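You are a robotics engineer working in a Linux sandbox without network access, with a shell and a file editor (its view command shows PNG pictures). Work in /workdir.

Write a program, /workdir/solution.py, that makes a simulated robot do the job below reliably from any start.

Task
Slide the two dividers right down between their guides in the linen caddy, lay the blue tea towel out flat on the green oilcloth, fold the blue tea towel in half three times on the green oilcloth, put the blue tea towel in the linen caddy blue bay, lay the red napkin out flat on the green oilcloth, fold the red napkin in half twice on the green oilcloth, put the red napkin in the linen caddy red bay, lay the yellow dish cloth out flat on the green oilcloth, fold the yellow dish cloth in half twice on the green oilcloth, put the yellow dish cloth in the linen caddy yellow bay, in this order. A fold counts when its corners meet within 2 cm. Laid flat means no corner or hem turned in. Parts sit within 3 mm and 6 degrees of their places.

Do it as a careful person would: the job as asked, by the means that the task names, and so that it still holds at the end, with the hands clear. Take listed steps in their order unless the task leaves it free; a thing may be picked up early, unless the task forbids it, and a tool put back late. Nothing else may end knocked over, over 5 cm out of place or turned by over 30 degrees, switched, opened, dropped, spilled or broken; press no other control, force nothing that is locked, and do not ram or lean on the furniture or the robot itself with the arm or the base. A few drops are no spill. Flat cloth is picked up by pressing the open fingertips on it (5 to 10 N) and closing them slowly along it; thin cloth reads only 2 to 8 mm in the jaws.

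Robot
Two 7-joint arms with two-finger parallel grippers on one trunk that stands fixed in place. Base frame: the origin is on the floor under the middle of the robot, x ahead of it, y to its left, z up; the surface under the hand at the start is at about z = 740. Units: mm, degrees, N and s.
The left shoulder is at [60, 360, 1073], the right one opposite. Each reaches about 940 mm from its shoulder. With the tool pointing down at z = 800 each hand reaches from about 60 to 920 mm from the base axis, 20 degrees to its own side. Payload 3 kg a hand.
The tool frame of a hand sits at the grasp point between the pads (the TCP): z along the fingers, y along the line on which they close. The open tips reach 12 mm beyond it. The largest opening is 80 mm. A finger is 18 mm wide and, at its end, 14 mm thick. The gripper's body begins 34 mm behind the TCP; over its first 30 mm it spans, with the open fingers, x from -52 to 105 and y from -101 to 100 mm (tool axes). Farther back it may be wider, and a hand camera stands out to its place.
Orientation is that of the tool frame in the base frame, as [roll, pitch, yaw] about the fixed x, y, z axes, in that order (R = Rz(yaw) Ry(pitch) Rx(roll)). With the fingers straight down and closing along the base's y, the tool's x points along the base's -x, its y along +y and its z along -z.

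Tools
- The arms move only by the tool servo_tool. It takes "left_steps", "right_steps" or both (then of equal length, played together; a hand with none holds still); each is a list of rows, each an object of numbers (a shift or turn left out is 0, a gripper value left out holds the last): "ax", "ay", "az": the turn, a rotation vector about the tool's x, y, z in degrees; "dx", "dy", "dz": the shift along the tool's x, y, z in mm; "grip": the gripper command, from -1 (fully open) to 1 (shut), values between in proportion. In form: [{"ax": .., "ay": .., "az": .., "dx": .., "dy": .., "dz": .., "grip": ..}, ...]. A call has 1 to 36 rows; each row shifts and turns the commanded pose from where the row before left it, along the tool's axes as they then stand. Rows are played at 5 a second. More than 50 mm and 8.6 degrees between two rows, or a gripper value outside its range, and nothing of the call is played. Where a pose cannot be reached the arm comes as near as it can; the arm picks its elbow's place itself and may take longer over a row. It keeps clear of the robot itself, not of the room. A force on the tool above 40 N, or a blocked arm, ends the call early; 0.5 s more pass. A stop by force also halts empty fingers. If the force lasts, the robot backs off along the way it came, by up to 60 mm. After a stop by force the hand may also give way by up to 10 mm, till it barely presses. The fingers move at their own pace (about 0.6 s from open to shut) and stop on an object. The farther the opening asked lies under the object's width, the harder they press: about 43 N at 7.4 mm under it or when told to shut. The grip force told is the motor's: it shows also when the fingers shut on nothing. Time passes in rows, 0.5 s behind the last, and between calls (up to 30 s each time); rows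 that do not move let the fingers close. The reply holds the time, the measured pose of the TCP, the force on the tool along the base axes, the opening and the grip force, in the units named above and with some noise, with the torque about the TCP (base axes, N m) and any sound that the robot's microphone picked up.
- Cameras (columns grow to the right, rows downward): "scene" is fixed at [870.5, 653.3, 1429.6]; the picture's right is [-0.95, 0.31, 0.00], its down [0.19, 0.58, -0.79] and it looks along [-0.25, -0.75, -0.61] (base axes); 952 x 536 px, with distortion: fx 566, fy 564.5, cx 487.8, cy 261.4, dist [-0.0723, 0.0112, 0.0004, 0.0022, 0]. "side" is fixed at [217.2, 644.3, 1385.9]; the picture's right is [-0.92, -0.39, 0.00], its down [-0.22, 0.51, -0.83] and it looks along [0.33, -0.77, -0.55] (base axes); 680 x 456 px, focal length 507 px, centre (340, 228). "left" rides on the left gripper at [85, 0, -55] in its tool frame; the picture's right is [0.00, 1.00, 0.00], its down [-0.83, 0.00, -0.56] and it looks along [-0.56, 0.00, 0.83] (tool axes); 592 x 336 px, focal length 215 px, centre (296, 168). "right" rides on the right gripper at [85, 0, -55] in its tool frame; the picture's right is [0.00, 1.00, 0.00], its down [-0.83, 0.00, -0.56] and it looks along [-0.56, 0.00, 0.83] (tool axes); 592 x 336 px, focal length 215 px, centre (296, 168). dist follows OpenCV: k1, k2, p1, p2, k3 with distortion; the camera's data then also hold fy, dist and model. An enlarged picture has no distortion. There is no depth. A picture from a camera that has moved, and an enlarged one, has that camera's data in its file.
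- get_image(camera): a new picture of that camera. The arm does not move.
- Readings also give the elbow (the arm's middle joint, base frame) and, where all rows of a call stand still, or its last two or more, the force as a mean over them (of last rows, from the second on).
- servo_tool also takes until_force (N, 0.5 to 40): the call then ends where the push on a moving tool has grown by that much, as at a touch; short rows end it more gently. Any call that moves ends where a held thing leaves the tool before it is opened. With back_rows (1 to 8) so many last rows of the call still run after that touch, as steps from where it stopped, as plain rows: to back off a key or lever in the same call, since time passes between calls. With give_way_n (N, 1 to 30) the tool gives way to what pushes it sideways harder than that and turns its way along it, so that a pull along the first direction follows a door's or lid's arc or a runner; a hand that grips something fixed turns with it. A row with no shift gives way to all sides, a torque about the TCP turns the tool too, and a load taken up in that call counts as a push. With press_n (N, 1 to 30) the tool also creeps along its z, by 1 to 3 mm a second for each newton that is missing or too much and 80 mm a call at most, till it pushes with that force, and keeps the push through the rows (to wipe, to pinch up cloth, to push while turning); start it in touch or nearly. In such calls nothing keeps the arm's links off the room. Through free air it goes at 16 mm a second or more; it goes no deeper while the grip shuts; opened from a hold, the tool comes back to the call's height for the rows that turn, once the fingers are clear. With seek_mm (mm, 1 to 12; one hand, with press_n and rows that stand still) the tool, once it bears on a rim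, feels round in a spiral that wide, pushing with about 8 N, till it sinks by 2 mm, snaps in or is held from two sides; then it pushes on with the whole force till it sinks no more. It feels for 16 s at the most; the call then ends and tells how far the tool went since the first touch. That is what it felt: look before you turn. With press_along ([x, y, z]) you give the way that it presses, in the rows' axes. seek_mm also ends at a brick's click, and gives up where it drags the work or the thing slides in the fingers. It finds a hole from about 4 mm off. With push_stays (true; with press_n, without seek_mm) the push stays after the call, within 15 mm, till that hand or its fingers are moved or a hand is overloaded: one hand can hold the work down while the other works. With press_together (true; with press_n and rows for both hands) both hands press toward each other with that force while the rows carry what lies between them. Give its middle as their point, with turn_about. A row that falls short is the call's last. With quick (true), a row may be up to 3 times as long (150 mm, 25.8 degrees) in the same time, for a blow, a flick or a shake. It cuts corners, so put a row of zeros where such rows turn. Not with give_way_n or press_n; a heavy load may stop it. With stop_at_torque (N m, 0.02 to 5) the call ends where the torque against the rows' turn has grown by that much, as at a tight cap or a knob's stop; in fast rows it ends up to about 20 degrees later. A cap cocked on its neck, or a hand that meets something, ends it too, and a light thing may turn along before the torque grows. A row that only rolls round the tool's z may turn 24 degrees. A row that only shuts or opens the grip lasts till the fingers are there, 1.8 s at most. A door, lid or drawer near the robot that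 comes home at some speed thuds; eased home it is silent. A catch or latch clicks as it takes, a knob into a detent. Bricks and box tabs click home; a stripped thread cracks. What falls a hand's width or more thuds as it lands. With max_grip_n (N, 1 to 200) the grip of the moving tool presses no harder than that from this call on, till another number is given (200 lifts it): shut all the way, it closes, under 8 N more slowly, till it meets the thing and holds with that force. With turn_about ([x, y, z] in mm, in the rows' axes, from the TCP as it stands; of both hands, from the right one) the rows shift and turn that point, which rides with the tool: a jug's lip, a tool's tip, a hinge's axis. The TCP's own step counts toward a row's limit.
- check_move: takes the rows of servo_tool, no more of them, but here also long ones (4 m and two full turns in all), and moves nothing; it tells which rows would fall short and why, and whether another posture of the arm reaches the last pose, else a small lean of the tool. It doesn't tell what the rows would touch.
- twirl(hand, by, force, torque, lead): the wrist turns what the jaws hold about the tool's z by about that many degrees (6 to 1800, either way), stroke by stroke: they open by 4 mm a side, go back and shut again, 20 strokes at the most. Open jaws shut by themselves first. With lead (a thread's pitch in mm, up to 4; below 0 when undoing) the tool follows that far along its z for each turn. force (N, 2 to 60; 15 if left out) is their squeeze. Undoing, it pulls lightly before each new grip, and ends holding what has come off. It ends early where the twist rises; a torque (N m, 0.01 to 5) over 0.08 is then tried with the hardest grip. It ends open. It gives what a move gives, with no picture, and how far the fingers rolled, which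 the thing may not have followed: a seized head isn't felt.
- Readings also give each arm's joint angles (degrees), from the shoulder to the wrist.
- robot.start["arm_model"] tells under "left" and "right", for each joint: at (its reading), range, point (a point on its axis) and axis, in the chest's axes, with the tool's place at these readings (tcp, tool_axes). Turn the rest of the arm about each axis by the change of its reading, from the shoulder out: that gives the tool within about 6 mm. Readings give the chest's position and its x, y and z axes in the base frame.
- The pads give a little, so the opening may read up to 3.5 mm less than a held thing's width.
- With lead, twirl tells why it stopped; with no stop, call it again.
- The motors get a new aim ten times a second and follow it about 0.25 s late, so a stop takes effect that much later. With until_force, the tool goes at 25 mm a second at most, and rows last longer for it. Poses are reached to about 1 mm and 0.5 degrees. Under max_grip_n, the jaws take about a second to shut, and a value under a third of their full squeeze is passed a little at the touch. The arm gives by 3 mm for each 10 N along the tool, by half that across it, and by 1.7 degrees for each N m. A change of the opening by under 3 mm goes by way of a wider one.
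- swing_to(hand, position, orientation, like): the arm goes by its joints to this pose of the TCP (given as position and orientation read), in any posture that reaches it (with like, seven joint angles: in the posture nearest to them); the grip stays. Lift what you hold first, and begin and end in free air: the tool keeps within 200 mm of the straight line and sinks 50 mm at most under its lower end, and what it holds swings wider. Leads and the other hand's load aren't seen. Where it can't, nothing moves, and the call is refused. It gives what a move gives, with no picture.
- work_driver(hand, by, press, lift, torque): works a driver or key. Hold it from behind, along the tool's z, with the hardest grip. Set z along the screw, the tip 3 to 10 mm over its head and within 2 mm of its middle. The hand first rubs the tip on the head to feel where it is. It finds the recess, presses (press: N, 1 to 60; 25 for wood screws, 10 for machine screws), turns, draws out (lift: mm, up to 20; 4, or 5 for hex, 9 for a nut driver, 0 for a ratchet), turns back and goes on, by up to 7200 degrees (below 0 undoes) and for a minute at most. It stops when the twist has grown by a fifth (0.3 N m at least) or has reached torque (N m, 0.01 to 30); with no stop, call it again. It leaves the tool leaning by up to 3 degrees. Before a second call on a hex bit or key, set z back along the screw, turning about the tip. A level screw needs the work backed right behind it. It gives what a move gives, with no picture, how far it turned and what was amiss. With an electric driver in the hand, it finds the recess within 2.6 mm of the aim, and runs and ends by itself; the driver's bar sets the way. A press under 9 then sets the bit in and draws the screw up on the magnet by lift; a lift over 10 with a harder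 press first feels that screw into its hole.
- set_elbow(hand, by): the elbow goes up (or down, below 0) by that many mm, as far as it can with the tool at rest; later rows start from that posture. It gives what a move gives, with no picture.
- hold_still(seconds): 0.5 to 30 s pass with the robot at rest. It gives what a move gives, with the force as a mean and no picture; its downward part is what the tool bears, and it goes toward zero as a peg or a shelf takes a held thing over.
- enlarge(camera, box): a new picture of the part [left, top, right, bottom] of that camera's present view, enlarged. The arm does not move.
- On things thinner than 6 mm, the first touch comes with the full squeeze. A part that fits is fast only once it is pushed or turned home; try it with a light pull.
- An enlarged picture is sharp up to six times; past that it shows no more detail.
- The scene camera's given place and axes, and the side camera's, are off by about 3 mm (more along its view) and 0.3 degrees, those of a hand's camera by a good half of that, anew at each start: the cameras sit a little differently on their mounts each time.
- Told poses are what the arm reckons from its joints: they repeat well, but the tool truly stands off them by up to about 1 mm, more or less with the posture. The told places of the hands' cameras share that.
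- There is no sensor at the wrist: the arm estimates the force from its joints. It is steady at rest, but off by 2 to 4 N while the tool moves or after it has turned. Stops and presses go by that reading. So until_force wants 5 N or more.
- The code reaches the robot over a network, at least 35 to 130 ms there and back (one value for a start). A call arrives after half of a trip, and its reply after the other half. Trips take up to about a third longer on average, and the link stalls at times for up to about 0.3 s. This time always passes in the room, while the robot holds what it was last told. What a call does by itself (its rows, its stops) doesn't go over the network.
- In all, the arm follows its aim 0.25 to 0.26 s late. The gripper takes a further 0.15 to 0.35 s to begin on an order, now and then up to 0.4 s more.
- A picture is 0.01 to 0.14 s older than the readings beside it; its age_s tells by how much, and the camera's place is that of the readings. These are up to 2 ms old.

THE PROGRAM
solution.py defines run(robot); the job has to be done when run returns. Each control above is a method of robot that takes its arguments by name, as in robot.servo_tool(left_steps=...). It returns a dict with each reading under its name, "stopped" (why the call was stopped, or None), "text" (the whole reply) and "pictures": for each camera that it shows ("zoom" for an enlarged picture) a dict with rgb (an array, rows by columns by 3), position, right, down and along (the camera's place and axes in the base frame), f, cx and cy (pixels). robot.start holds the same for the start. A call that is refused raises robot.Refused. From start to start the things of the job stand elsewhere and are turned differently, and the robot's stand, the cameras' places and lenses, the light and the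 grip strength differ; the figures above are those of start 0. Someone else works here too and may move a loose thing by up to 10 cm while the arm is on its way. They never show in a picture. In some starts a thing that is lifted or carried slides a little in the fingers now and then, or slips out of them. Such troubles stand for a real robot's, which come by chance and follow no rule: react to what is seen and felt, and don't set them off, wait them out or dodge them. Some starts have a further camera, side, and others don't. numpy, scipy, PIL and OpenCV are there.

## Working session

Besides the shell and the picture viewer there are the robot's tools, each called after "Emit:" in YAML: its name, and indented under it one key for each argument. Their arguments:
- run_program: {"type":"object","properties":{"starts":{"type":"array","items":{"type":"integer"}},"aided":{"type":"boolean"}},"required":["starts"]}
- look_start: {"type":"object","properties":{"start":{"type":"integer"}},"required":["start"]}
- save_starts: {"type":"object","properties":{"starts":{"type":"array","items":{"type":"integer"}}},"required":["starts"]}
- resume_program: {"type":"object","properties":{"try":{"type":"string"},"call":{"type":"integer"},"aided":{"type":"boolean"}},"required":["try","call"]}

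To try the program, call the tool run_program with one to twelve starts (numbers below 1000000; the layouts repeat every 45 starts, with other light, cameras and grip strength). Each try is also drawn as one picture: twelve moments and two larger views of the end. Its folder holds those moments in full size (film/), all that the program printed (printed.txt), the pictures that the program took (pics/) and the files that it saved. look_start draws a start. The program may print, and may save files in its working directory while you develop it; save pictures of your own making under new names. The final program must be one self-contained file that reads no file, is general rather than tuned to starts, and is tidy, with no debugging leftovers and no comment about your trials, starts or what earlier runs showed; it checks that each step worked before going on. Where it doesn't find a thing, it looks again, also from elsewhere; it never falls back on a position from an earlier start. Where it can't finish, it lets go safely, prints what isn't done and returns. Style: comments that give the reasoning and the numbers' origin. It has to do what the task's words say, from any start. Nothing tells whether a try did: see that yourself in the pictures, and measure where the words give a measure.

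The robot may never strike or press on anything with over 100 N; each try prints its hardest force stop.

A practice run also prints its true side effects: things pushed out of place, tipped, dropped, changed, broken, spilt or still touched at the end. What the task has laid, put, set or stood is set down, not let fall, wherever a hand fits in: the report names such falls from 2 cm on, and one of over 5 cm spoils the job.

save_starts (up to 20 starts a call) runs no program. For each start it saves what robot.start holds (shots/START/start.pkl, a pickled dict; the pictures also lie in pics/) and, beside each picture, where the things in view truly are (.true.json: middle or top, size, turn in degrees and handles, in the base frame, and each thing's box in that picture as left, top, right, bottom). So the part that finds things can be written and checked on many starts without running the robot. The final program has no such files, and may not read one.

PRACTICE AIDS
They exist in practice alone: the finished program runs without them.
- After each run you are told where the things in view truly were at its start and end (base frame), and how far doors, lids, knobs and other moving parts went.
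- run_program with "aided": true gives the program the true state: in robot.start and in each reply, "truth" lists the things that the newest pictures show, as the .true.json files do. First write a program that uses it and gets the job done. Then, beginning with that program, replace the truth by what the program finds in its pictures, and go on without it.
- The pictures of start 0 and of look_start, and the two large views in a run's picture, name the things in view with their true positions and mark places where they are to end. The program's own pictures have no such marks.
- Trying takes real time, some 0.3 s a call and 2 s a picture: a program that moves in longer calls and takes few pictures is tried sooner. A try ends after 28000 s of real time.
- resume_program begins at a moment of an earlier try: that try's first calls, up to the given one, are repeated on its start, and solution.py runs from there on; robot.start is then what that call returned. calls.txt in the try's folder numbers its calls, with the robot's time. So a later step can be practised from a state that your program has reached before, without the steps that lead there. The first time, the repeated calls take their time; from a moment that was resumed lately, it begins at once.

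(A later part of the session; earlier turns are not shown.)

```bash
cd /workdir; cat src/50_bench.py; sed -n 300,440p src/60_spread.py
```

```text
# ---------------------------------------------------------------------------------------------
# The table: where the oilcloth and the cloths are, and where the hands may go
# ---------------------------------------------------------------------------------------------

# Sizes as the cloths measure in a picture when they lie flat.
Cloth = namedtuple("Cloth", "name colour length width folds")
CLOTHS = (Cloth("blue tea towel", "blue", 414.0, 294.0, 3),
          Cloth("red napkin", "red", 291.0, 291.0, 2),
          Cloth("yellow dish cloth", "yellow", 255.0, 255.0, 2))

# A bay by its painted floor: the middle, the direction of the caddy's length, and its size that way.
Bay = namedtuple("Bay", "centre way length")
PAINT_HALF, STRIP, RIM = 86.2, 18.0, 15.0   # half a paint's width; bare wood between paints and round them
# Where an upright divider stands, or is to stand; it runs along `yaw`.
Plate = namedtuple("Plate", "xy yaw")


def in_bay(bay, xy, margin=0.0):
    offsets = np.abs((xy - bay.centre) @ np.array([bay.way, left_of(bay.way)]).T)
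    return (offsets < vec(bay.length / 2, PAINT_HALF) + margin).all(-1)


def green(tints):
    """Only the oilcloth has less red and less blue than green, in any light."""
    return (tints[..., 0] < -0.08) & (tints[..., 1] < -0.05)


def dyed(tints, on_green):
    """Which cloth each cell shows, by its tint against the oilcloth's. Wood reads about
    (0.42, 0), so on the bare table red and yellow have to stand out further."""
    red, blue = np.moveaxis(tints, -1, 0)
    return {"blue": (blue > 0.18) & (red < 0.36),
            "red": (red > np.where(on_green, 0.45, 0.7)) & (blue > -0.05),
            "yellow": (red > 0.2) & (red < 0.62) & (blue < np.where(on_green, 0.05, -0.15))}


def painted(tints):
    """Which bay's floor each cell shows. The caddy's wood reads about (0.55, -0.3), and the yellow
    paint (0.45, -0.58)."""
    red, blue = np.moveaxis(tints, -1, 0)
    return {**dyed(tints, False), "yellow": (red > 0.25) & (blue < -0.87 * red)}


class Sight:
    """One cloth as it lies: its outline, where other cloths are, and how far each place is from
    anything else."""

    def __init__(self, grid, mask, views, others, barred):
        self.grid, self.mask, self.views, self.others = grid, mask, views, grid.xy[others]
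        self.area = float(mask.sum()) * grid.cell ** 2
        self.ring = evenly(grid.outline(mask))
        self.vertices = vertices_of(self.ring)
        self.clearance = ndimage.distance_transform_edt(~(others | barred)) * grid.cell

    def parallax(self, corners):
        """By how much the cameras disagree on what is missing at these corners: by under 2.5 mm
        where the cloth lies down, by more where a corner stands up."""
        missing = []
        for view in self.views:
            frame = Frame(evenly(self.grid.outline(largest(view))))
            nearest = [np.linalg.norm(frame.corners - corner, axis=1).argmin() for corner in corners]
            missing.append(frame.missing(frame.corners[nearest]))
        D.opt['stands'] = np.ptp(missing, axis=0)                                           #DBG
        return np.ptp(missing, axis=0)

    def room(self, points):
        return self.grid.read(self.clearance, np.atleast_2d(points)).min()


class Bench:
    CRUISE = TOUCH + 100.0                  # the hand's underside clears everything on the table
    HIGH_EDGE = TABLE + 58.0                # the dividers stand 52 mm over the table

    def __init__(self, robot):
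        self.arms = Arms(robot)
        self.middle = self.half = None      # of the oilcloth
        self.table_edge = None              # the x at which the table begins
        self.bays = {}                      # by colour
        self.stand = None                   # the middle of the dividers' stand
        self.white = {}                     # the oilcloth's tint in each hand's camera

    def zoom(self, hand, points):
        """A picture from a hand's camera, enlarged to the part that holds these points, if any."""
        if points is None:
            return Picture(self.arms.call("get_image", camera=hand)["pictures"][hand])
        pixels = hand_camera(self.arms.stance(hand)).pixels(points)
        box = np.r_[np.clip(pixels.min(0), 0, (560, 316)), np.clip(pixels.max(0), (32, 20), (592, 336))]
        reply = self.arms.call("enlarge", camera=hand, box=[int(edge) for edge in box])
        return Picture(reply["pictures"]["zoom"])

    def find_oilcloth(self):
        """Looks from high over the middle of the arms' reach, then again from over what it found."""
        guesses = [vec(520, 0), vec(520, -180), vec(660, 0), vec(400, 0), vec(520, 180)]
        for _ in range(8):
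            guess = guesses.pop(0)
            self.arms.move({hand: eased_reach(hand, viewpoint(guess + (0, SIDE[hand] * 190), 490))
                            for hand in HANDS}, gap=80)
            grid = Grid(guess, (330, 460), 1.5)
            pictures = {hand: self.zoom(hand, grid.corners(TABLE)) for hand in HANDS}
            tints, mask = {}, np.zeros(grid.shape, bool)
            for hand, picture in pictures.items():
                colours, seen = picture.sample(grid.points(TABLE))
                tints[hand] = tint(cv2.GaussianBlur(colours, (0, 0), 1.0))
                tints[hand][~seen] = 0.0
                mask |= green(tints[hand])
            mask = opened(mask, 3)
            if mask.sum() * grid.cell ** 2 > 4e4:
                low, high = np.percentile(grid.xy[mask & largest(mask)], (0.5, 99.5), axis=0)
                middle, half = (low + high) / 2, (high - low) / 2 + 1.5
                if abs(middle[0] - guess[0]) < 25 and abs(middle[1] - guess[1]) < 120:
                    self.middle, self.half = middle, half
                    self.white = {hand: np.median(t[mask & green(t)], axis=0) for hand, t in tints.items()}
                    # The table begins where the colour changes most in front of the oilcloth.
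                    front = Grid(middle - (half[0] + 22, 0), (16, 180))
                    profile = np.median(pictures["right"].sample(front.points(TABLE))[0], axis=1)
                    self.table_edge = front.xy[np.abs(np.gradient(profile, axis=0)).sum(1).argmax(), 0, 0]
                    return
                guesses.insert(0, middle)
            if not guesses:
                break
        raise Trouble("the oilcloth was not found")

    def find_bays(self, colours=("blue", "yellow", "red")):
        """Finds empty bays by their paint, from above."""
        beside = self.middle - (0, self.half[1] + 120)
        guesses = [beside + shift for shift in ((60, 0), (60, 70), (-40, 0), (170, 0))]
        if self.bays:
            guesses.insert(0, np.mean([self.bays[colour].centre for colour in colours], axis=0))
        for _ in range(8):
            guess = guesses.pop(0)
            self.arms.move({"right": eased_reach("right", viewpoint(guess, 300, 90))})
            self.arms.raise_elbow("right")
            grid = Grid(guess, (340, 150))
            picture = self.zoom("right", grid.corners(FLOOR))
            snap('k', picture.rgb)                                                          #DBG
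            samples, seen = picture.sample(grid.points(FLOOR))
            masks = painted(tint(cv2.GaussianBlur(samples, (0, 0), 1.0)) - self.white["right"])
            seen &= (np.abs(grid.xy - self.middle) > self.half).any(-1) & (grid.xy[..., 0] > self.table_edge)
            found, sound = {}, 0
            for colour in colours:
                mask = largest(opened(masks[colour] & seen, 8))
                if mask.sum() > 3000:
                    centre, size, angle = cv2.minAreaRect(grid.xy[mask].astype(np.float32))
                    way = toward(wrap(angle, 0, 90))
                    length, width = (np.ptp(grid.xy[mask] @ axis) for axis in (way, left_of(way)))
                    found[colour] = Bay(vec(*centre), way, length)
                    sound += abs(width - 2 * PAINT_HALF) < 12 and mask.sum() > 0.6 * length * width
                    say('bay', colour, vec(*centre), round(heading(way), 2), round(length, 1), round(width, 1), round(mask.sum() / length / width, 2))   #DBG
            if found:
                middle = np.mean([bay.centre for bay in found.values()], axis=0)
                if sound == len(colours) and dist(middle, guess) < 50:
                    if len(colours) == 1:
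                        shift = middle - self.bays[colours[0]].centre
                        self.bays = each(self.bays, lambda bay: bay._replace(centre=bay.centre + shift))
                    self.bays.update(found)
                    return
                if dist(middle, guess) > 20:
                    guesses.insert(0, middle)
            if not guesses:
                break
        raise Trouble("the caddy was not found")

    def slots(self):
        """The dividers' places, between the bays, the nearer one first."""
        bays = sorted(self.bays.values(), key=lambda bay: bay.centre[0])
        way = unit(bays[-1].centre - bays[0].centre)
        return [Plate((a.centre + b.centre + way * (a.length - b.length) / 2) / 2, heading(way) + 90)
                for a, b in zip(bays, bays[1:])]

    def in_caddy(self, xy, margin=0.0):
        return np.any([in_bay(bay, xy, RIM + margin) for bay in self.bays.values()], axis=0)

    @property
    def caddy_edge(self):
        """The y at which the caddy begins."""
        return max(bay.centre[1] + abs(bay.way[1]) * bay.length / 2 for bay in self.bays.values()) + PAINT_HALF + RIM + 1

    def lookout(self, hand):
        """Where a hand waits, with all of the oilcloth in its camera's view."""
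        return eased_reach(hand, viewpoint(self.middle + (0, SIDE[hand] * 190), 450))

    def aside(self, hand):
        """Where a hand leaves the whole oilcloth to the other; the right one has a wall beside it."""
        return viewpoint(self.middle + (-30, 380 if hand == "left" else -320), 480)

    def withdraw(self):
        """Both hands rise, open and go to their lookouts; if they hinder each other, they part first."""
        for attempt in range(4):
            now = self.arms.stances()
            apart = unit(now["left"].xy - now["right"].xy) * 25.0 * attempt
            legs = [{hand: eased_reach(hand, stance.moved(SIDE[hand] * apart).level(max(stance.spot[2], self.CRUISE)))
                     for hand, stance in now.items()}]
            goal = {hand: self.lookout(hand) for hand in HANDS}
            if attempt:
                legs += [{hand: goal[hand]} for hand in (HANDS if attempt % 2 else HANDS[::-1])]
            if all(dist(now[hand].spot, goal[hand].spot) < 5 and self.arms.gap(hand) > 75 for hand in HANDS):
                break
            try:
                tracks = self.arms.route([(leg, 550.0) for leg in legs + [goal]])
                low = [any(track[row].spot[2] < self.CRUISE - 1 for track in tracks.values())
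                       for row in range(len(tracks["left"]))]
                self.arms.follow(tracks, np.where(low, max(map(self.arms.gap, HANDS)), 80).clip(0, 80))
                break
            except Trouble as trouble:
                say('WITHDRAW', trouble)                                                    #DBG
                if attempt == 3:
                    raise trouble
        for hand in HANDS:
            self.arms.raise_elbow(hand)

    def see(self, cloth, hands=HANDS, centre=None, height=TABLE + 2.0):
        """The cloth as these hands' cameras see it from where they are, or None. What stands up
        from the table is seen displaced, each camera its own way; only what all see is kept."""
        grid = Grid(self.middle if centre is None else centre, (250, 290))
        offset = grid.xy - self.middle
        on_green = (np.abs(offset) < self.half - 3).all(-1)
        # The table ends 15 mm before the oilcloth; the stand's corners lie 67 mm from its middle.
        barred = (grid.xy[..., 1] < self.caddy_edge) | (offset[..., 0] < -self.half[0] - 22)
        near_stand = np.linalg.norm(grid.xy - self.stand, axis=-1) < 67
        on_table = grid.xy[..., 0] > self.table_edge + 2
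        views, others = [], np.zeros(grid.shape, bool)
        plans = []                                                                          #DBG
        for hand in hands:
            colours, seen = self.zoom(hand, grid.corners(TABLE)).sample(grid.points(height))
            plans.append(colours.clip(0, 255).astype(np.uint8))                             #DBG
            masks = dyed(tint(cv2.GaussianBlur(colours, (0, 0), 0.8)) - self.white[hand], on_green & ~near_stand)
            seen &= on_table
            views.append(closed(opened(masks.pop(cloth.colour) & seen & ~barred, 1), 2))
            for mask in masks.values():
                others |= opened(mask & seen, 3)
        mine = largest(np.all(views, axis=0))
        if mine.sum() < 0.06 * cloth.length * cloth.width:
            return None
        sight = Sight(grid, mine, views, others & ~(grown(mine, 6) | barred | near_stand), barred | near_stand)
        dbg_sight(self, cloth, sight, plans)                                                #DBG
        return sight

    def look(self, cloth):
        self.withdraw()
        return self.see(cloth)

    def astray_in_caddy(self, cloth):
        """Where the cloth shows in and round the caddy, apart from its own bay, whose paint has its colour."""
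        bay = self.bays[cloth.colour]
        self.arms.move({"right": eased_reach("right", viewpoint(bay.centre + (0, 10), 340, 90))}, gap=80)
        self.arms.raise_elbow("right")
        grid = Grid(bay.centre + (0, 20), (230, 150))
        picture = self.zoom("right", grid.corners(FLOOR + 40))
        snap('b', picture.rgb)                                                              #DBG
        colours, seen = picture.sample(grid.points(FLOOR + 40))
        seen &= (grid.xy[..., 0] > self.table_edge + 25) & ~in_bay(bay, grid.xy, 6)
        return grid, opened(painted(tint(cv2.GaussianBlur(colours, (0, 0), 1.0)) - self.white["right"])[cloth.colour] & seen, 4)

    def floor_under(self, points):
        """How low the body of a hand may come at these points."""
        over_caddy = (points[:, 1] < self.caddy_edge + 8) & (points[:, 0] > self.table_edge + 20)
        return np.where(over_caddy, self.HIGH_EDGE, TABLE + 18)

    def fits(self, hand, stance):
        """In reach, with the hand's body clear of the table and of the caddy."""
        rim = stance.carry(HAND_RIM)
        return reaches(hand, stance) and (rim[:, 2] > self.floor_under(rim)).all()

        whether it comes off or not. Tells whether there was a step left to try."""
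        def due(step, most):
            if tried.count(step) < most:
                tried.append(step)
                return True
            return False

        if (np.abs(frame.corners - self.bench.middle) > self.bench.half - (4, 7)).any() and due("centre", 3):
            self.centre(frame)
            return True
        wiped = [step for step in tried if step != "centre"][-1:] == ["wipe"]
        missing = frame.missing(frame.corners)
        standing = (sight.parallax(frame.corners) > 2.6) & (missing > 7.5)
        if wiped:
            standing[2:] |= missing[2:] > 8         # what is still turned in there lies on top
        if standing.any() and due("crimp", 3):
            ways = [unit(-frame.normals[k] - frame.normals[k - 1]) for k in range(4)]
            if any([self.crimp(sight, frame.corners[k], ways[k]) for k in np.flatnonzero(standing)]):
                return True
        under = (missing > 8) & ~standing | (missing > 16)
        short = [(cloth.length, cloth.width)[side % 2] - frame.lengths[side] for side in range(4)]
        # The hem that hung free in the last spreading is the sound one, as a rule.
        held = [bool(self.last_holds) and unit(np.mean(self.last_holds, axis=0) - frame.centre) @ normal > 0.5
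                for normal in frame.normals]
        hems = [frame.dent(side)[0] > 10 or max(short[side - 1], short[side - 3]) > 15 and not held[side - 2]
                for side in range(4)]
        square = cloth.length == cloth.width
        if (hems[NEAR] or under[2:].any()) and not wiped and due("wipe", 2):
            self.wipe(frame, max(1.45 * missing[2:].max(), short[LEFT], short[RIGHT], 2 * frame.dent(NEAR)[0]))
        elif ((under[:2].any() or hems[FAR] or square and (hems[LEFT] or hems[RIGHT]))
              and tried.count("wipe") < 2 and due("rotate", 1 + square)):
            self.rotate(frame, 1 if under[1] or hems[LEFT] else -1, 2 - square)
        elif flaws and due("brush", 1):
            dbg_draw({}, 'brush', flaws)                                                    #DBG
            self.brush(sight, [flaw[1:] for flaw in flaws])
        else:
            return False
        return True

    def lay_flat(self, cloth, rounds=30):
        """Returns the sight of the cloth once it lies flat on the oilcloth."""
        tried, relaid, best_share, stuck, shoves, lost, mendable = [], 0, 0.0, 0, 0, 0, 45
        self.last_holds = []
        for _ in range(rounds):
            try:
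                sight = self.bench.look(cloth)
                if sight and (sight.ring[:, 0] < self.bench.table_edge + 7).sum() > 30 and self.draw_in(sight):
                    continue
                if sight is None or (np.abs(sight.grid.xy[sight.mask] - self.bench.middle) > self.bench.half + 15).any(-1).mean() > 0.3:
                    if not self.fetch(cloth):
                        lost += 1
                        if lost > 2:
                            break
                        if self.bench.astray_in_caddy(cloth)[1].sum() > 1500:
                            self.rescue(cloth)
                    continue
                if shoves < 3:
                    shoves += 1
                    if self.make_room(cloth, sight):
                        continue
                    shoves -= 1
                share = sight.area / (cloth.length * cloth.width)
                stuck = 0 if share > min(best_share + 0.05, 0.75) else stuck + 1
                best_share = max(share, best_share)
                pairs = pairs_of(sight.ring, sight.vertices, cloth, self.last_holds)
                if share > 0.75:
                    frame = Frame(sight.ring)
                    flaws = self.flaws(cloth, frame)
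                    lengthwise = cloth.length == cloth.width or frame.lengths[0] > frame.lengths[1]
                    worst = max([0.0] + [flaw[0] for flaw in flaws])
                    dbg_frame(frame, flaws)                                                 #DBG
                    if worst < mendable and lengthwise and share > 0.82 and self.mend(cloth, sight, frame, flaws, tried):
                        continue
                    if worst < 12 and lengthwise and frame.skew < 26 and share > 0.94:
                        dbg_draw({}, 'FLAT'); closeup(self.bench, sight, 'c')               #DBG
                        return sight
                    mendable = 75 if lengthwise and share > 0.85 else mendable
                    relaid += 2 if tried else 1
                    pairs = self.side_pairs(cloth, frame, self.last_holds) + [pair._replace(worth=pair.worth - 0.3) for pair in pairs]
                    # What has outlasted all that is held in by its crease; the cloth is shaken up anew.
                    if relaid > 5:
                        pairs, relaid, mendable = [], 0, 45
                tried = []
                choice = self.choose(pairs, sight, 0.02 + 0.03 * stuck) if stuck < 4 and share > 0.28 or stuck == 1 else None
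                if choice:
                    dbg_draw(choice[1], f"{'A' if choice[0].hem else 'D'}{choice[0].worth:.2f}")   #DBG
                    self.spread(cloth, *choice, share > 0.66)
                else:
                    self.drape(cloth, sight, noise=0.2 + 0.2 * stuck)
                    best_share = 0.0
            except Trouble as trouble:
                say('TROUBLE', trouble); D.opt['trouble'] = str(trouble)[:60]               #DBG
                self.let_go(cloth)
                self.last_holds = []
        raise Trouble(f"the {cloth.name} could not be laid flat")

    def fetch(self, cloth):
        """Finds a cloth that lies beside the oilcloth, and drapes it over that. Tells whether it was found."""
        middle, half = self.bench.middle, self.bench.half
        places = [middle + offset for offset in ((40, half[1] + 90), (-90, half[1] + 160), (200, half[1] + 140), (half[0] + 40, 0))]
        for _ in range(8):
            place = places.pop(0)
            hand = "left" if place[1] > 0 else "right"
            self.arms.move({OTHER[hand]: self.bench.aside(OTHER[hand])}, gap=80)
            # A hand that falls short of its lookout still sees the place from there.
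            with contextlib.suppress(Trouble):
                self.arms.move({hand: eased_reach(hand, viewpoint(place, 450, 0, 20))}, gap=80)
            sight = self.bench.see(cloth, [hand], place, TABLE + 8)
            if sight and dist(sight.ring.mean(0), place) < 60:
                self.drape(cloth, sight, [hand])
                return True
            if sight:
                places.insert(0, sight.ring.mean(0))
            if not places:
                break
        return False

    def rescue(self, cloth):
        """Takes a cloth that has fallen into the caddy back to the oilcloth: by a part that shows in
        another bay, else from its own. The fingers keep clear of the dividers and walls."""
        for shift in (0, 40, -40, 0, 20):
            sight = self.bench.look(cloth)
            if sight and sight.area > 0.07 * cloth.length * cloth.width and sight.room(sight.ring.mean(0)) > 40:
                return
            try:
                self.arms.move({"left": self.bench.aside("left")})
                grid, mask = self.bench.astray_in_caddy(cloth)
                depth = ndimage.distance_transform_edt(mask)
                depth *= np.any([in_bay(bay, grid.xy, vec(-18, -42)) for bay in self.bench.bays.values()], axis=0)
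                place = (grid.xy[np.unravel_index(depth.argmax(), depth.shape)] if depth.max() > 12
                         else self.bench.bays[cloth.colour].centre + (0, shift))
                stance = eased_reach("right", Stance(at(place, FLOOR + 12)))
                self.arms.move({"right": eased_reach("right", stance.moved(UP * 110))}, {"right": stance.moved(UP * 55)}, gap=66)
                self.arms.feel("right", stance, 10)
                self.arms.grip(["right"], [50, 35, 20, 0, 0])
                say('rescue', place, depth.max(), self.arms.stance('right').spot, self.arms.gap('right'))   #DBG
                if self.holding("right"):
                    self.trail(cloth, "right", JAWS)
            except Trouble as trouble:
                say('RESCUE', trouble)                                                      #DBG
                self.let_go(cloth)
```

```bash
cd /workdir; cat src/55_pinch.py
```

```text
# ---------------------------------------------------------------------------------------------
# Taking hold of cloth, and letting go of it
# ---------------------------------------------------------------------------------------------

# stance: with the open tips just over the cloth; jaws: their opening; sense: +1 or -1 for the
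# side, across the yaw, of the finger that is on the cloth's inner side.
Grasp = namedtuple("Grasp", "stance jaws sense cost")


def inner_way(stance, sense):
    return sense * left_of(toward(stance.yaw))


def skimming(stance, gap, clearance):
    """The stance at the height where its lowest finger tip clears the table by so much."""
    tips = stance.carry([[x, y, 12] for x in (-7, 7) for y in (-gap / 2 - 11, gap / 2 + 11)])
    return stance.moved(UP * (TABLE + clearance - tips[:, 2].min()))


# Where both hands work on one line: the middle between them, the heading from the right hand to the
# left one, their distance, and how far their fingers lean toward each other.
Span = namedtuple("Span", "centre line width splay")


def facing(span, z, back=0.0):
    """Both hands on a line, their cameras outward; the fingers lean `back` across it."""
    way = toward(span.line)
    return {hand: Stance(at(span.centre + SIDE[hand] * way * span.width / 2, z), span.line - 180 * (hand == "left"),
                         back * left_of(way) - SIDE[hand] * way * span.splay) for hand in HANDS}


class Pincher:
    """A pinch draws the cloth between the finger tips up into a loop. Cloth keeps a sharp crease,
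    so the loop is undone as it was made, by pressing the tips down and opening them."""

    def __init__(self, bench):
        self.bench, self.arms = bench, bench.arms
        self.senses = {"left": 1, "right": -1}      # of each hand's last grasp

    def grasps(self, hand, hold, sight, thickness=LAYER):
        """The ways in which a hand can pinch a hold, the easiest first."""
        easy = heading(outward(hand, hold.xy)) - SIDE[hand] * 35
        found = []
        for off in (0, 20, -20, 40, -40, 60, -60):
            way = turned(hold.inward, off)
            centre = hold.xy + hold.inward * (hold.tail + hold.jaws / 2)
            if abs(off) > hold.slack or sight.room(centre + np.outer((-1, 0, 1), way * (hold.jaws / 2 + 7))) < 13:
                continue
            for sense in (1, -1):
                yaw = wrap(heading(way) - 90 * sense, easy)
                for pitch in (0, 10, -10, 20, -20):
                    stance = skimming(Stance(at(centre, TOUCH), yaw, pitch * toward(yaw)), hold.jaws, thickness)
                    if self.bench.fits(hand, stance) and self.bench.fits(hand, stance.moved(way * hold.jaws / 2)):
                        found.append(Grasp(stance, hold.jaws, sense, abs(off) / 25 + abs(yaw - easy) / 90 + abs(pitch) / 12))
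                        break
        return sorted(found, key=lambda grasp: grasp.cost)

    def bear_down(self, touching, gap, press):
        """Presses at these stances, and leaves the hands' aim there. The arms give like springs,
        so their lag behind the aim tells the force; the joints' own estimate of it, and with that
        the tool's press mode, is erratic where a forearm stands upright."""
        aims = each(touching, lambda stance: stance.moved(-UP * GIVE * press))
        now = self.arms.stances(aims)
        stopped = self.arms.play({hand: [now[hand].blend(aim, share) for share in (0.3, 0.48, 0.64, 0.8, 1)]
                                  for hand, aim in aims.items()}, gap)
        now = self.arms.stances(aims)
        lacking = {hand: GIVE * press - (0.0 if stopped else now[hand].spot[2] - aims[hand].spot[2]) for hand in aims}
        say('bear', [f'z{now[h].spot[2] - 752:.1f} lack{lacking[h]:.1f} f{self.arms.force(h)[2]}' for h in aims])   #DBG
        if max(map(abs, lacking.values())) > 0.3 * GIVE * press:
            self.arms.play({hand: [now[hand].moved(-UP * lacking[hand] * share) for share in (0.5, 1)] for hand in aims}, gap)

    def work_jaws(self, hands, start, gaps, draw=0.0):
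        """Changes the opening from `start` through `gaps` while pressing. The hands shift so that
        the inner fingers stand still, or else go outward by `draw` in all; if those moved inward,
        two hands would pull the cloth out of each other's jaws."""
        now = self.arms.stances(hands)
        shifts = (start - np.array(gaps)) / 2 - np.linspace(0, draw, len(gaps))
        return self.arms.play({hand: [now[hand].moved(inner_way(now[hand], self.senses[hand]) * shift) for shift in shifts]
                               for hand in hands}, gaps)

    def close(self, grasps, jaws, press):
        """Closes slowly at first, while the cloth begins to buckle."""
        self.bear_down(each(grasps, lambda grasp: grasp.stance), jaws, press)
        self.senses.update(each(grasps, lambda grasp: grasp.sense))
        stopped = self.work_jaws(grasps, jaws, jaws * vec(0.92, 0.84, 0.76, 0.68, 0.59, 0.5, 0.39, 0.25, 0, 0))
        if stopped:
            self.arms.grip(grasps, [0, 0])
        say('pinch', jaws, [f"{h[0]} z{self.arms.stance(h).spot[2] - 752:.1f} g{self.arms.gap(h)} f{self.arms.force(h)[2]}" for h in grasps])   #DBG

    def undo(self, hands, jaws):
        """Eases the jaws, presses and opens them, which draws the loops out flat, and rises."""
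        self.arms.move(each(self.arms.stances(hands), lambda stance: skimming(stance, 0, 11)), speed=80)
        self.bear_down(each(self.arms.stances(hands), lambda stance: skimming(stance, 8, LAYER)), 8, 9)
        self.work_jaws(hands, 8, np.interp(range(8), (-1, 5), (8, jaws)), 10)
        self.arms.move(each(self.arms.stances(hands), lambda stance: stance.moved(UP * 25)), speed=120, gap=jaws)

    def stroke(self, hand, start, stance, sense, reach, thickness=LAYER):
        """One finger pins the cloth behind `start`. The other, which a lean of 3.5 degrees keeps just
        clear of it, opens outward by `reach` and lays down what stands up or is turned in."""
        inner = inner_way(stance, sense)
        shut = skimming(Stance(at(start + 14 * inner, TOUCH), stance.yaw, stance.lean - 3.5 * inner), 0, thickness)
        over = {hand: eased_reach(hand, shut.level(self.bench.CRUISE - 30)), OTHER[hand]: self.bench.aside(OTHER[hand])}
        self.arms.follow(self.arms.route([(over, 550), ({hand: shut.moved(UP * 25)}, 300), ({hand: shut.moved(UP * 3)}, 100)]), 0)
        self.bear_down({hand: shut}, 0, 6)
        self.senses[hand] = sense
        self.work_jaws([hand], 0, np.r_[np.linspace(0, reach, int(reach / 7) + 2)[1:], reach, reach])
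        self.arms.move({hand: eased_reach(hand, self.arms.stance(hand).moved(UP * 60))}, speed=250)

    def holding(self, hand):
        return 0.9 < self.arms.gap(hand) < 25

    def make_room(self, cloth, sight):
        """If another cloth reaches into the room that this one and the fingers need, the shut left
        fingers press on its tip and slide it off to the left. Tells whether that was needed."""
        limit = self.bench.middle[1] + cloth.length / 2 + 26
        x, y = (sight.others - self.bench.middle).T
        others = sight.others[(sight.others[:, 1] < limit) & (y > 0) & (np.abs(x) < self.bench.half[0] - 20)]
        if len(others) < 60:
            return False
        lowest = others[others[:, 1].argmin()]
        # Pressed on its very tip, a heap would only be rolled up there.
        tip = sight.others[np.linalg.norm(sight.others - lowest, axis=1) < 55].mean(0)
        tip = sight.others[np.linalg.norm(sight.others - tip, axis=1).argmin()]
        stance = Stance(at(tip, TOUCH), -90)
        dbg_draw({'left': stance}, 'shove')                                                 #DBG
        self.arms.move({"right": self.bench.aside("right")}, {"left": stance.level(self.bench.CRUISE)}, {"left": stance.moved(UP * 25)}, gap=0)
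        self.arms.feel("left", stance.moved(-UP * 3), 5)
        pressing = self.arms.stance("left").moved(-UP * 1.0)
        self.arms.move({"left": pressing.moved(vec(0, limit + 30 - lowest[1]))}, speed=120)
        return True

    def approach(self, grasps, jaws):
        """The last stretch slants outward, so that a hem that stands up is laid out and not in."""
        low = each(grasps, lambda grasp: grasp.stance.moved(UP * 4))
        near = each(grasps, lambda grasp: grasp.stance.moved(at(inner_way(grasp.stance, grasp.sense) * 10, 26)))
        over = {hand: eased_reach(hand, stance.level(self.bench.CRUISE)) for hand, stance in near.items()}
        self.arms.follow(self.arms.route([(over, 550), (near, 350), (low, 80)]), jaws)

    def pinch(self, grasps, press=10):
        """Takes hold, and returns the opening that it began with. Shut on nothing, the jaws read
        0; at 6 mm or more, the cloth stands edgewise between them and will not bear a pull."""
        jaws = max(grasp.jaws for grasp in grasps.values())
        self.approach(grasps, jaws)
        self.close(grasps, jaws, press)
        first = [self.arms.gap(h) for h in grasps]                                          #DBG
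        jammed = [hand for hand in grasps if self.arms.gap(hand) > 6]
        if jammed:
            self.arms.follow({hand: [self.arms.stance(hand).moved(UP * 5)] * 4 for hand in jammed})
        second = [self.arms.gap(h) for h in grasps]                                         #DBG
        again = {hand: grasp._replace(stance=grasp.stance.moved(inner_way(grasp.stance, grasp.sense) * 6))
                 for hand, grasp in grasps.items() if not self.holding(hand)}
        if again:
            self.arms.move(each(self.arms.stances(again), lambda stance: stance.moved(UP * 25)), speed=150)
            self.arms.follow(self.arms.route([(each(again, lambda grasp: grasp.stance.moved(UP * rise)), 120)
                                              for rise in (25, 25, 25, 4)]), jaws + 10)
            self.close(again, jaws + 10, press + 2)
        rec('pinch', jaws=jaws, first=first, second=second, last=[self.arms.gap(h) for h in grasps])   #DBG
        if not all(map(self.holding, grasps)):
            raise Trouble("the pinch missed")
        return jaws

    def trail(self, cloth, hand, jaws):
        """Lifts the cloth by the one hand that holds it and trails it across the oilcloth."""
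        drop = 0.9 * math.hypot(cloth.length, cloth.width) - 25
        start = self.bench.middle + (90, SIDE[hand] * 175)
        end = self.bench.middle + (-70, -SIDE[hand] * 105)
        yaw = wrap(heading(start - end) - 90 * self.senses[hand], heading(outward(hand, end)) - SIDE[hand] * 35)
        yaw = heading(outward(hand, end)) + SIDE[hand] * np.clip(roll_of(hand, Stance(at(end, TOUCH), yaw)), -150, 75)
        # It goes straight up if the arm can, so as not to brush other things.
        now = self.arms.stance(hand)
        ways = [eased_reach(hand, now.moved((start - now.xy) * share).level(TABLE + 0.9 * drop), 20) for share in (0, 0.25, 0.5, 0.75, 1)]
        self.arms.glide({hand: next((up for up in ways if FOLDED + 20 < span_of(hand, up) < STRETCHED), ways[-1])}, 1.4)
        for spot, seconds in ((at(start, TABLE + drop), 1.6), (at(end, TOUCH + 25), 2.2)):
            self.arms.glide({hand: eased_reach(hand, Stance(spot, yaw), 20)}, seconds)
        self.undo([hand], jaws)

    def let_go(self, cloth):
        """Ends a move that went wrong: what a hand still holds aloft is laid on the oilcloth first."""
        for hand in 2 * HANDS:
            if self.holding(hand) and self.arms.stance(hand).spot[2] > TOUCH + 20:
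                try:
                    other = OTHER[hand]
                    self.arms.grip([other], [JAWS])
                    clear = self.arms.stance(other).moved(vec(0, SIDE[other] * 30, 50))
                    self.arms.move({other: eased_reach(other, clear)}, {other: self.bench.aside(other)})
                    self.trail(cloth, hand, JAWS)
                except Trouble as trouble:
                    say('LETGO', trouble)                                                   #DBG
                    continue
        self.arms.grip(HANDS, [JAWS])

    # ----- both hands side by side

    def abreast(self, yaws, x, z, width, lean=0.0):
        """Both hands side by side over the oilcloth, their cameras outward. Next to the caddy
        the right hand leans, which lifts its camera over the rim."""
        stances = {}
        for hand in HANDS:
            # Right of the oilcloth is the caddy; on its left the other cloths may reach onto it.
            y = self.bench.middle[1] - 8 + SIDE[hand] * width / 2
            aslant = -12.0 * np.clip((self.bench.caddy_edge + 135 - y) / 15, 0, 1)
            stances[hand] = Stance(vec(x, y, z), yaws[hand], (lean, aslant))
            if span_of(hand, stances[hand]) > STRETCHED - 12:
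                stances[hand] = eased_reach(hand, stances[hand])
        return stances

    def leaning_back(self, place, least):
        """Near the robot the fingers have to lean back, and the hands' bodies then hang lower.
        place(degrees) gives the stances; they are raised as far as the table and the caddy ask."""
        spare = np.interp(place(0)["right"].spot[2], (TOUCH + 40, TOUCH + 150), (10, 60))
        back = next((back for back in range(least, 44, 3) if span_of("right", place(back)["right"]) > FOLDED + spare), 44)
        rim = np.vstack([stance.carry(HAND_RIM) for stance in place(back).values()])
        rise = max(0.0, (self.bench.floor_under(rim) - rim[:, 2]).max())
        return each(place(back), lambda stance: stance.moved(UP * rise))

    def over_edge(self, place, top, skim, hanging, least):
        """The legs that lower a hanging hem behind the table's near edge and draw it over that:
        set down from above, a curled corner would be tucked under, but so it arrives level and is
        stroked open. place(x, z, degrees) gives the stances."""
        return [(self.leaning_back(lambda back: place(self.bench.table_edge + x, z, back), least), 220)
                for x, z in ((-28, top), (-28, top - 55), (20, max(skim + 10, top - 130)),
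                             (max(70, hanging / 2), skim), (hanging + 17, skim))]

    def swoop(self, stances, jaws):
        """Brings both hands from their lookouts to just over these stances on one line."""
        middle = (stances["left"].xy + stances["right"].xy) / 2
        wide = each(stances, lambda stance: stance.moved(unit(stance.xy - middle) * 40).level(self.bench.CRUISE + 40))
        start = self.arms.stances()
        self.arms.trace(lambda share: self.wheeled(start, wide, share), 1.6, jaws)
        self.arms.follow(self.arms.route([(each(stances, lambda stance: stance.moved(UP * rise)), speed)
                                          for rise, speed in ((26, 300), (4, 80))]), jaws)

    @staticmethod
    def wheeled(start, goal, share):
        """Between two places of both hands, turning about their middle so that they keep apart."""
        stances = {hand: start[hand].blend(goal[hand], share) for hand in HANDS}
        old, new = (ends["left"].xy - ends["right"].xy for ends in (start, goal))
        line = toward(heading(old) + wrap(heading(new) - heading(old)) * share)
        line *= np.interp(share, (0, 1), (np.linalg.norm(old), np.linalg.norm(new)))
        middle = (stances["left"].xy + stances["right"].xy) / 2
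        return {hand: eased_reach(hand, stance.moved(middle + SIDE[hand] * line / 2 - stance.xy))
                for hand, stance in stances.items()}
```

```bash
cd /workdir; sed -n 1,299p src/60_spread.py
```

```text
# ---------------------------------------------------------------------------------------------
# Laying a cloth out flat
# ---------------------------------------------------------------------------------------------

class Spreader(Pincher):
    """Cloth is always trailed toward the outer finger. The other way, it would turn over about
    the pinch, and the held hem would end rolled in."""

    def __init__(self, bench):
        super().__init__(bench)
        self.chance = np.random.default_rng(0)      # varies the choice when one keeps failing
        self.last_holds = []

    # ----- with one hand

    def drape(self, cloth, sight, hands=HANDS, noise=0.2):
        """Lifts the cloth by one tip and trails it across the oilcloth: that draws it out, with a
        corner at the trailing end, and gives two hands room to work."""
        choices = []
        for vertex, hand in itertools.product(sight.vertices, hands):
            # Off the oilcloth, only the side of a heap that faces it is known to be free.
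            beyond = max(0.0, vertex.xy[1] - max(sight.ring[:, 1].mean() + 30, self.bench.middle[1] + self.bench.half[1]))
            for grasp in self.grasps(hand, tip_hold(vertex), sight)[:1]:
                worth = 2 * squareness(vertex) - vertex.angle / 90 - 0.3 * grasp.cost - beyond / 5
                choices.append((worth + self.chance.normal(0, noise), hand, grasp))
        if not choices or max(choice[0] for choice in choices) < -4:
            depth = ndimage.distance_transform_edt(sight.mask)
            inside = sight.grid.xy[np.unravel_index(depth.argmax(), depth.shape)]
            choices = [(-grasp.cost, hand, grasp) for hand in hands for angle in (0, 90)
                       for grasp in self.grasps(hand, Hold(inside, toward(angle), 40, -25, 50), sight)[:1]]
        if not choices:
            raise Trouble(f"the {cloth.name} is out of reach")
        _, hand, grasp = max(choices, key=lambda choice: choice[0])
        dbg_draw({hand: grasp}, 'drape')                                                    #DBG
        self.arms.move({OTHER[hand]: self.bench.aside(OTHER[hand])}, speed=550)
        self.trail(cloth, hand, self.pinch({hand: grasp}))
        self.last_holds = []

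    # ----- with two hands

    @staticmethod
    def hanging_yaws(stances):
        """The yaws that keep both holds untwisted once the hands are abreast, as far as the hands'
        bodies allow, and how many degrees are left over."""
        twist = wrap(90 - heading(stances["left"].xy - stances["right"].xy))
        wanted = {hand: SIDE[hand] * (stance.yaw + twist) for hand, stance in stances.items()}
        least = 45 if dist(stances["left"].xy, stances["right"].xy) > 240 else 70
        yaws = {hand: float(np.clip(yaw, -180 + least, -least)) for hand, yaw in wanted.items()}
        return ({hand: SIDE[hand] * yaws[hand] for hand in HANDS},
                sum(abs(yaws[hand] - wanted[hand]) for hand in HANDS))

    def workable(self, grasps):
        """Whether the arms stay apart on the way to these grasps, in them and on the way up."""
        down = each(grasps, lambda grasp: grasp.stance)
        shut = each(grasps, lambda grasp: grasp.stance.moved(inner_way(grasp.stance, grasp.sense) * grasp.jaws / 2))
        if min(room_between(down), room_between(shut)) < 24:
            return False
        aloft = self.abreast(self.hanging_yaws(shut)[0], self.bench.middle[0], TOUCH + 300,
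                             dist(shut["left"].xy, shut["right"].xy))
        ways = [{hand: self.bench.lookout(hand).blend(down[hand].level(self.bench.CRUISE), share) for hand in HANDS}
                for share in (0.5, 0.75)] + [self.wheeled(shut, aloft, share) for share in (0.33, 0.66, 1)]
        return min(map(room_between, ways)) > 14

    def choose(self, pairs, sight, noise):
        """The best pair that the hands can take, with their grasps, or None."""
        best, best_worth = None, 0.0
        ranked = sorted(((pair.worth + self.chance.normal(0, noise), pair) for pair in pairs), key=lambda p: -p[0])
        for worth, pair in ranked[:14]:
            if worth < best_worth:
                break
            choices = []
            for left, right in (pair.holds, pair.holds[::-1]):
                twist = abs(wrap(90 - heading(left.xy - right.xy)))
                if twist < 115:
                    for both in itertools.product(self.grasps("left", left, sight)[:7], self.grasps("right", right, sight)[:7]):
                        # Abreast, the hands face each other: their outer fingers must be on one side.
                        if both[0].sense != both[1].sense:
                            grasps = dict(zip(HANDS, both))
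                            wring = self.hanging_yaws(each(grasps, lambda grasp: grasp.stance))[1]
                            cost = both[0].cost + both[1].cost + twist / 60 + wring / 30 + 4 * bool(pair.hem and both[1].sense > 0)
                            choices.append((worth - 0.02 * cost, grasps))
            for worth, grasps in sorted(choices, key=lambda choice: -choice[0])[:14]:
                if worth > best_worth and self.workable(grasps):
                    best, best_worth = (pair, grasps), worth
        return best

    def spread(self, cloth, pair, grasps, open_wide):
        """Lifts the cloth by two holds, pulls it taut and trails it onto the oilcloth."""
        middle, half = self.bench.middle, self.bench.half
        jaws = self.pinch(grasps)
        held = self.arms.stances()
        yaws = self.hanging_yaws(held)[0]
        way = grasps["right"].sense
        width = dist(held["left"].xy, held["right"].xy)
        taken = jaws + max(hold.tail for hold in pair.holds)

        def hanging_length():
            if pair.hem:
                return cloth.length + cloth.width - pair.hem - taken
            # The wider the holds are apart, the nearer they are to a diagonal, and the less hangs.
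            return float(np.clip(cloth.length + cloth.width - width - 2 * taken + 20, 0.72 * cloth.width, cloth.length))

        up = {hand: eased_reach(hand, stance.moved(UP * 110)) for hand, stance in held.items()}
        self.arms.glide(up, 0.8)
        top = TOUCH + hanging_length() + 45
        aloft = self.abreast(yaws, middle[0] + 20, top, width - 4)
        self.arms.trace(lambda share: self.wheeled(up, aloft, share), 1.8)
        # The hands part till the cloth pulls back, and no farther than the oilcloth has room for.
        widest = min(pair.hem - 20 if pair.hem else math.hypot(cloth.length, cloth.width), 2 * half[1] - 60)
        if widest > width:
            taut = self.abreast(yaws, middle[0] + 20, top, widest)
            self.arms.play(self.arms.route([(taut, 40)]), until_force=6)
        say('taut', [(self.arms.gap(h), self.arms.state[h + '_grasp_force']) for h in HANDS], round(dist(*[s.xy for s in self.arms.stances().values()])))   #DBG
        if not all(map(self.holding, HANDS)):
            raise Trouble("the cloth slipped out")
        width = dist(*[stance.xy for stance in self.arms.stances().values()]) - 4
        length = hanging_length()
        top = TOUCH + length + 15
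        over_edge = way < 0 and open_wide and pair.hem
        end_z = TOUCH + (30 if over_edge else 22)

        def placed(x, z):
            return self.leaning_back(lambda back: self.abreast(yaws, x, z, width, -back), 0)

        if way > 0:
            # The stand may reach 25 mm over the oilcloth's far edge.
            last = middle[0] + min(half[0] - 50 - taken, (length - taken) / 2 + 5)
            legs = self.over_edge(lambda x, z, back: self.abreast(yaws, x, z, width, -back), top + 20, TOUCH + 36, min(length, 270), 0)
            self.arms.glide(legs[0][0], 1.6)
            self.arms.follow(self.arms.route(legs[1:] + [(placed(last, end_z), 150)]))
        else:
            # With no edge to draw it over, the hem meets the table at a shallow angle and is drawn on.
            last = max(middle[0] - 15 - (length - taken) / 2, middle[0] - half[0] + taken + 25)
            if over_edge:
                last = self.bench.table_edge + 5
            first = min(last + length + 55, middle[0] + half[0] + 10)
            self.arms.glide(self.abreast(yaws, first, top, width), 1.3)
            self.arms.trace(lambda share: placed(first + (last - first) * share,
                                                 np.interp(share, (0, 0.22, 1), (top, top - 42, end_z))), 1.8)
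        self.last_holds = [stance.xy for stance in self.arms.stances().values()]
        D.opt.update(way=way, edge=bool(over_edge), laid=own(cloth.name))                   #DBG
        if over_edge:
            self.work_jaws(HANDS, 3, [30, 55, 55])
        else:
            self.undo(HANDS, jaws)

    # ----- sliding, which leaves no crease

    def drag(self, hands, span, *goals):
        """Presses shut fingers on the cloth with about 10 N, and takes it with them through the
        goals, each a middle and a heading for the line between the hands."""
        way = [(span.centre, span.line)]
        for centre, line in goals:
            old_centre, old_line = way[-1]
            shares = np.linspace(0, 1, 3 + int(max(dist(centre, old_centre) / 24, abs(line - old_line) / 8)))[1:]
            way += [(old_centre + (centre - old_centre) * share, old_line + (line - old_line) * share) for share in shares]

        def touching(centre, line, splay):
            stances = facing(Span(centre, line, span.width, splay), TOUCH)
            return {hand: skimming(eased_reach(hand, stances[hand], 14), 0, LAYER) for hand in hands}

        splay = 0
        if len(hands) == 2:
            splay = next((splay for splay in range(0, 16, 3)
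                          if min(room_between(touching(*place, splay)) for place in way) > 10), 15)
            self.swoop(touching(*way[0], splay), 0)
        else:
            self.arms.move({OTHER[hands[0]]: self.bench.aside(OTHER[hands[0]])},
                           *[each(touching(*way[0], 0), lambda stance: stance.moved(UP * rise)) for rise in (100, 25, 8)], speed=300, gap=0)
        depths = [-2.0, -0.6, 0.6, 1.5] + [GIVE * 10] * len(way)
        stations = [each(touching(*place, splay), lambda stance: stance.moved(-UP * depth)) for place, depth in zip(4 * way[:1] + way, depths)]
        self.arms.follow({hand: [station[hand] for station in stations] for hand in hands})
        self.last_holds = [way[-1][0] + turned(xy - span.centre, way[-1][1] - span.line) for xy in self.last_holds]

    def draw_in(self, sight):
        """Slides a cloth that hangs over the table's edge back onto the oilcloth. It is drawn by its far
        end, because fingers that push outward from close to their shoulder dig in and jam."""
        inner = sight.grid.xy[ndimage.distance_transform_edt(sight.mask) > min(24, sight.area / 1000)]
        inner = inner[np.abs(inner[:, 1] - self.bench.middle[1]) < 135]
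        if not len(inner):
            return False
        left, right = (inner[(inner @ (1, SIDE[hand] * 0.8)).argmax()] for hand in HANDS)
        both = left[1] - right[1] > max(150, 1.5 * abs(left[0] - right[0]))
        far = inner[inner[:, 0].argmax()]
        span = Span((left + right) / 2, heading(left - right), dist(left, right), 0) if both else Span(far, 90, 0, 0)
        shift = vec(min(125, self.bench.middle[0] + self.bench.half[0] - 45 - sight.ring[:, 0].max()),
                    np.clip(self.bench.middle[1] - 5 - (sight.ring[:, 1].min() + sight.ring[:, 1].max()) / 2, -30, 30))
        if shift[0] < 30:
            return False
        dbg_draw(facing(span, TOUCH), 'in')                                                 #DBG
        self.drag(HANDS if both else ["left" if far[1] > 0 else "right"], span, (span.centre + shift, span.line))
        return True

    def wipe(self, frame, flap):
        """Pushes the near hem over the table's edge, by a third of the cloth at most. What was tucked
        under, as far in as `flap`, falls open there, and the edge strokes it flat as it is drawn in."""
        overhang = np.clip(flap + 50, 70, frame.lengths.min() / 3)
        out = frame.normals[NEAR]
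        span = Span(frame.along(NEAR, [0.5])[0] - out * (overhang + 35), wrap(heading(out) - 90, 90),
                    min(frame.lengths[NEAR] - 50, 270), 0)
        dbg_draw(facing(span, TOUCH), 'wipe')                                               #DBG
        self.last_holds = []
        self.drag(HANDS, span, (vec(self.bench.table_edge + 35, self.bench.middle[1] - 2), 90))

    def rotate(self, frame, sense, quarters):
        """Turns the cloth by quarters, anticlockwise if `sense` is 1, where its corners sweep clear
        of the caddy and the stand."""
        pivot = self.bench.middle - ((50, 10) if quarters == 1 else (70, -4))
        across = wrap(heading(frame.normals[LEFT]), 90)
        span = Span(frame.centre, across - 45 * sense, 0.98 * frame.lengths.min(), 0)
        dbg_draw(facing(span, TOUCH), 'rot')                                                #DBG
        for quarter in range(quarters):
            if quarter:
                self.arms.move(each(self.arms.stances(), lambda stance: stance.moved(UP * 60)), speed=200)
                span = span._replace(centre=pivot, line=90 - 45 * sense)
            goals = [(pivot, span.line), (pivot, 90 + 45 * sense), (self.bench.middle - (25, 4), 90 + 45 * sense)]
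            self.drag(HANDS, span, *(goals[1:2] if quarters == 1 else goals[quarter:quarter + 2]))

    def centre(self, frame):
        """Slides the cloth to the oilcloth's middle, with the fingers on the half that leads."""
        goal = self.bench.middle - (15, 0)
        lead = frame.normals[FAR] * np.clip(goal[0] - frame.centre[0], -40, 70)
        span = Span(frame.centre + lead, wrap(heading(frame.normals[LEFT]), 90), 220, 0)
        dbg_draw(facing(span, TOUCH), 'mid')                                                #DBG
        self.drag(HANDS, span, (goal + turned(lead, 90 - span.line), 90))

    # ----- smoothing

    def brush(self, sight, strokes):
        for start, end in sorted(strokes, key=lambda stroke: -stroke[1][1]):
            way, jaws = unit(end - start), min(dist(start, end), 76.0)
            choices = [(grasp.cost + 0.5 * (SIDE[hand] * (end[1] - self.bench.middle[1]) < 0), hand, grasp) for hand in HANDS
                       for grasp in self.grasps(hand, Hold(start - 14 * way, -way, 20, -jaws, jaws), sight)]
            if choices:
                _, hand, grasp = min(choices, key=lambda choice: choice[0])
                self.stroke(hand, start, grasp.stance, grasp.sense, jaws)

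    @staticmethod
    def flaws(cloth, frame):
        """The strokes that would lay down what is missing from the outline, with how much that is.
        A flap reaches as far in from its crease as the outline misses."""
        found = []
        for corner, missing in zip(frame.corners, frame.missing(frame.corners)):
            if missing > 8:
                way = unit(corner - frame.centre)
                found.append((missing, corner - way * (2 * missing + 14), corner + way * 4))
        wanted = (cloth.length, cloth.width) if frame.lengths[0] > frame.lengths[1] else (cloth.width, cloth.length)
        for side, normal in enumerate(frame.normals):
            depth, point = frame.dent(side)
            if depth > 10:
                found.append((depth, point - normal * (2 * depth + 14), point + normal * 4))
            # A side that is too short has a hem turned in, or standing, at one of its ends.
            short = wanted[side % 2] - frame.lengths[side]
            if short > 15:
                for end, way in zip(frame.along(side, (0, 1)), (-left_of(normal), left_of(normal))):
                    found.append((short, end - way * (short + 14) - normal * 16, end + way * (short + 4) - normal * 16))
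        return found

    @staticmethod
    def side_pairs(cloth, frame, last_holds):
        """For a cloth that lies nearly open: its sides, the soundest first."""
        missing = frame.missing(frame.corners)
        pairs = []
        for side, normal in enumerate(frame.normals):
            hem = min(cloth.length, cloth.width, key=lambda size: abs(size - frame.lengths[side]))
            if hem != cloth.length:
                continue
            ends = missing[[side, (side + 1) % 4]]
            holds = []
            for corner, gone, way in zip(frame.along(side, (0, 1)), ends, (left_of(normal), -left_of(normal))):
                point = corner + way * (13 + 1.3 * max(0.0, gone - 8))
                while frame.missing([point])[0] > 1 and dist(point, corner) < 150:
                    point = point - normal * 2
                holds.append(Hold(point, -normal, 0, TAIL, JAWS))
            worth = 1.3 + 0.1 * abs(normal[0]) - 0.008 * (ends.sum() + frame.dent(side)[0])
            # What the last pinches left is best mended by letting it hang from the opposite side.
            if last_holds:
                worth -= 0.2 * unit(np.mean(last_holds, axis=0) - frame.centre) @ normal
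            pairs.append(Pair(worth, holds, hem))
        return pairs

    def crimp(self, sight, corner, way):
        """A corner that was once turned over curls up again however often it is smoothed. So it is
        stroked out, bent the other way by a pinch, and opened. `way` leads into the cloth."""
        choices = [(grasp.cost + 0.5 * (SIDE[hand] * (corner[1] - self.bench.middle[1]) < 0), hand, grasp) for hand in HANDS
                   for grasp in self.grasps(hand, Hold(corner, way, 20, 9, JAWS), sight)]
        if choices:
            _, hand, grasp = min(choices, key=lambda choice: choice[0])
            dbg_draw({hand: grasp}, 'crimp')                                                #DBG
            stations = [{hand: eased_reach(hand, grasp.stance.moved(at(way * 44, rise)))} for rise in (100, 30, 4)]
            stations[0][OTHER[hand]] = self.bench.aside(OTHER[hand])
            self.arms.follow(self.arms.route(list(zip(stations + [{hand: grasp.stance.moved(UP * 3)}], (550, 350, 120, 80)))), JAWS)
            self.close({hand: grasp}, JAWS, 10)
            self.undo([hand], JAWS + 6)
        return bool(choices)

    def mend(self, cloth, sight, frame, flaws, tried):
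        """One step toward opening what is turned in, without lifting the cloth. It is noted in `tried`,
```

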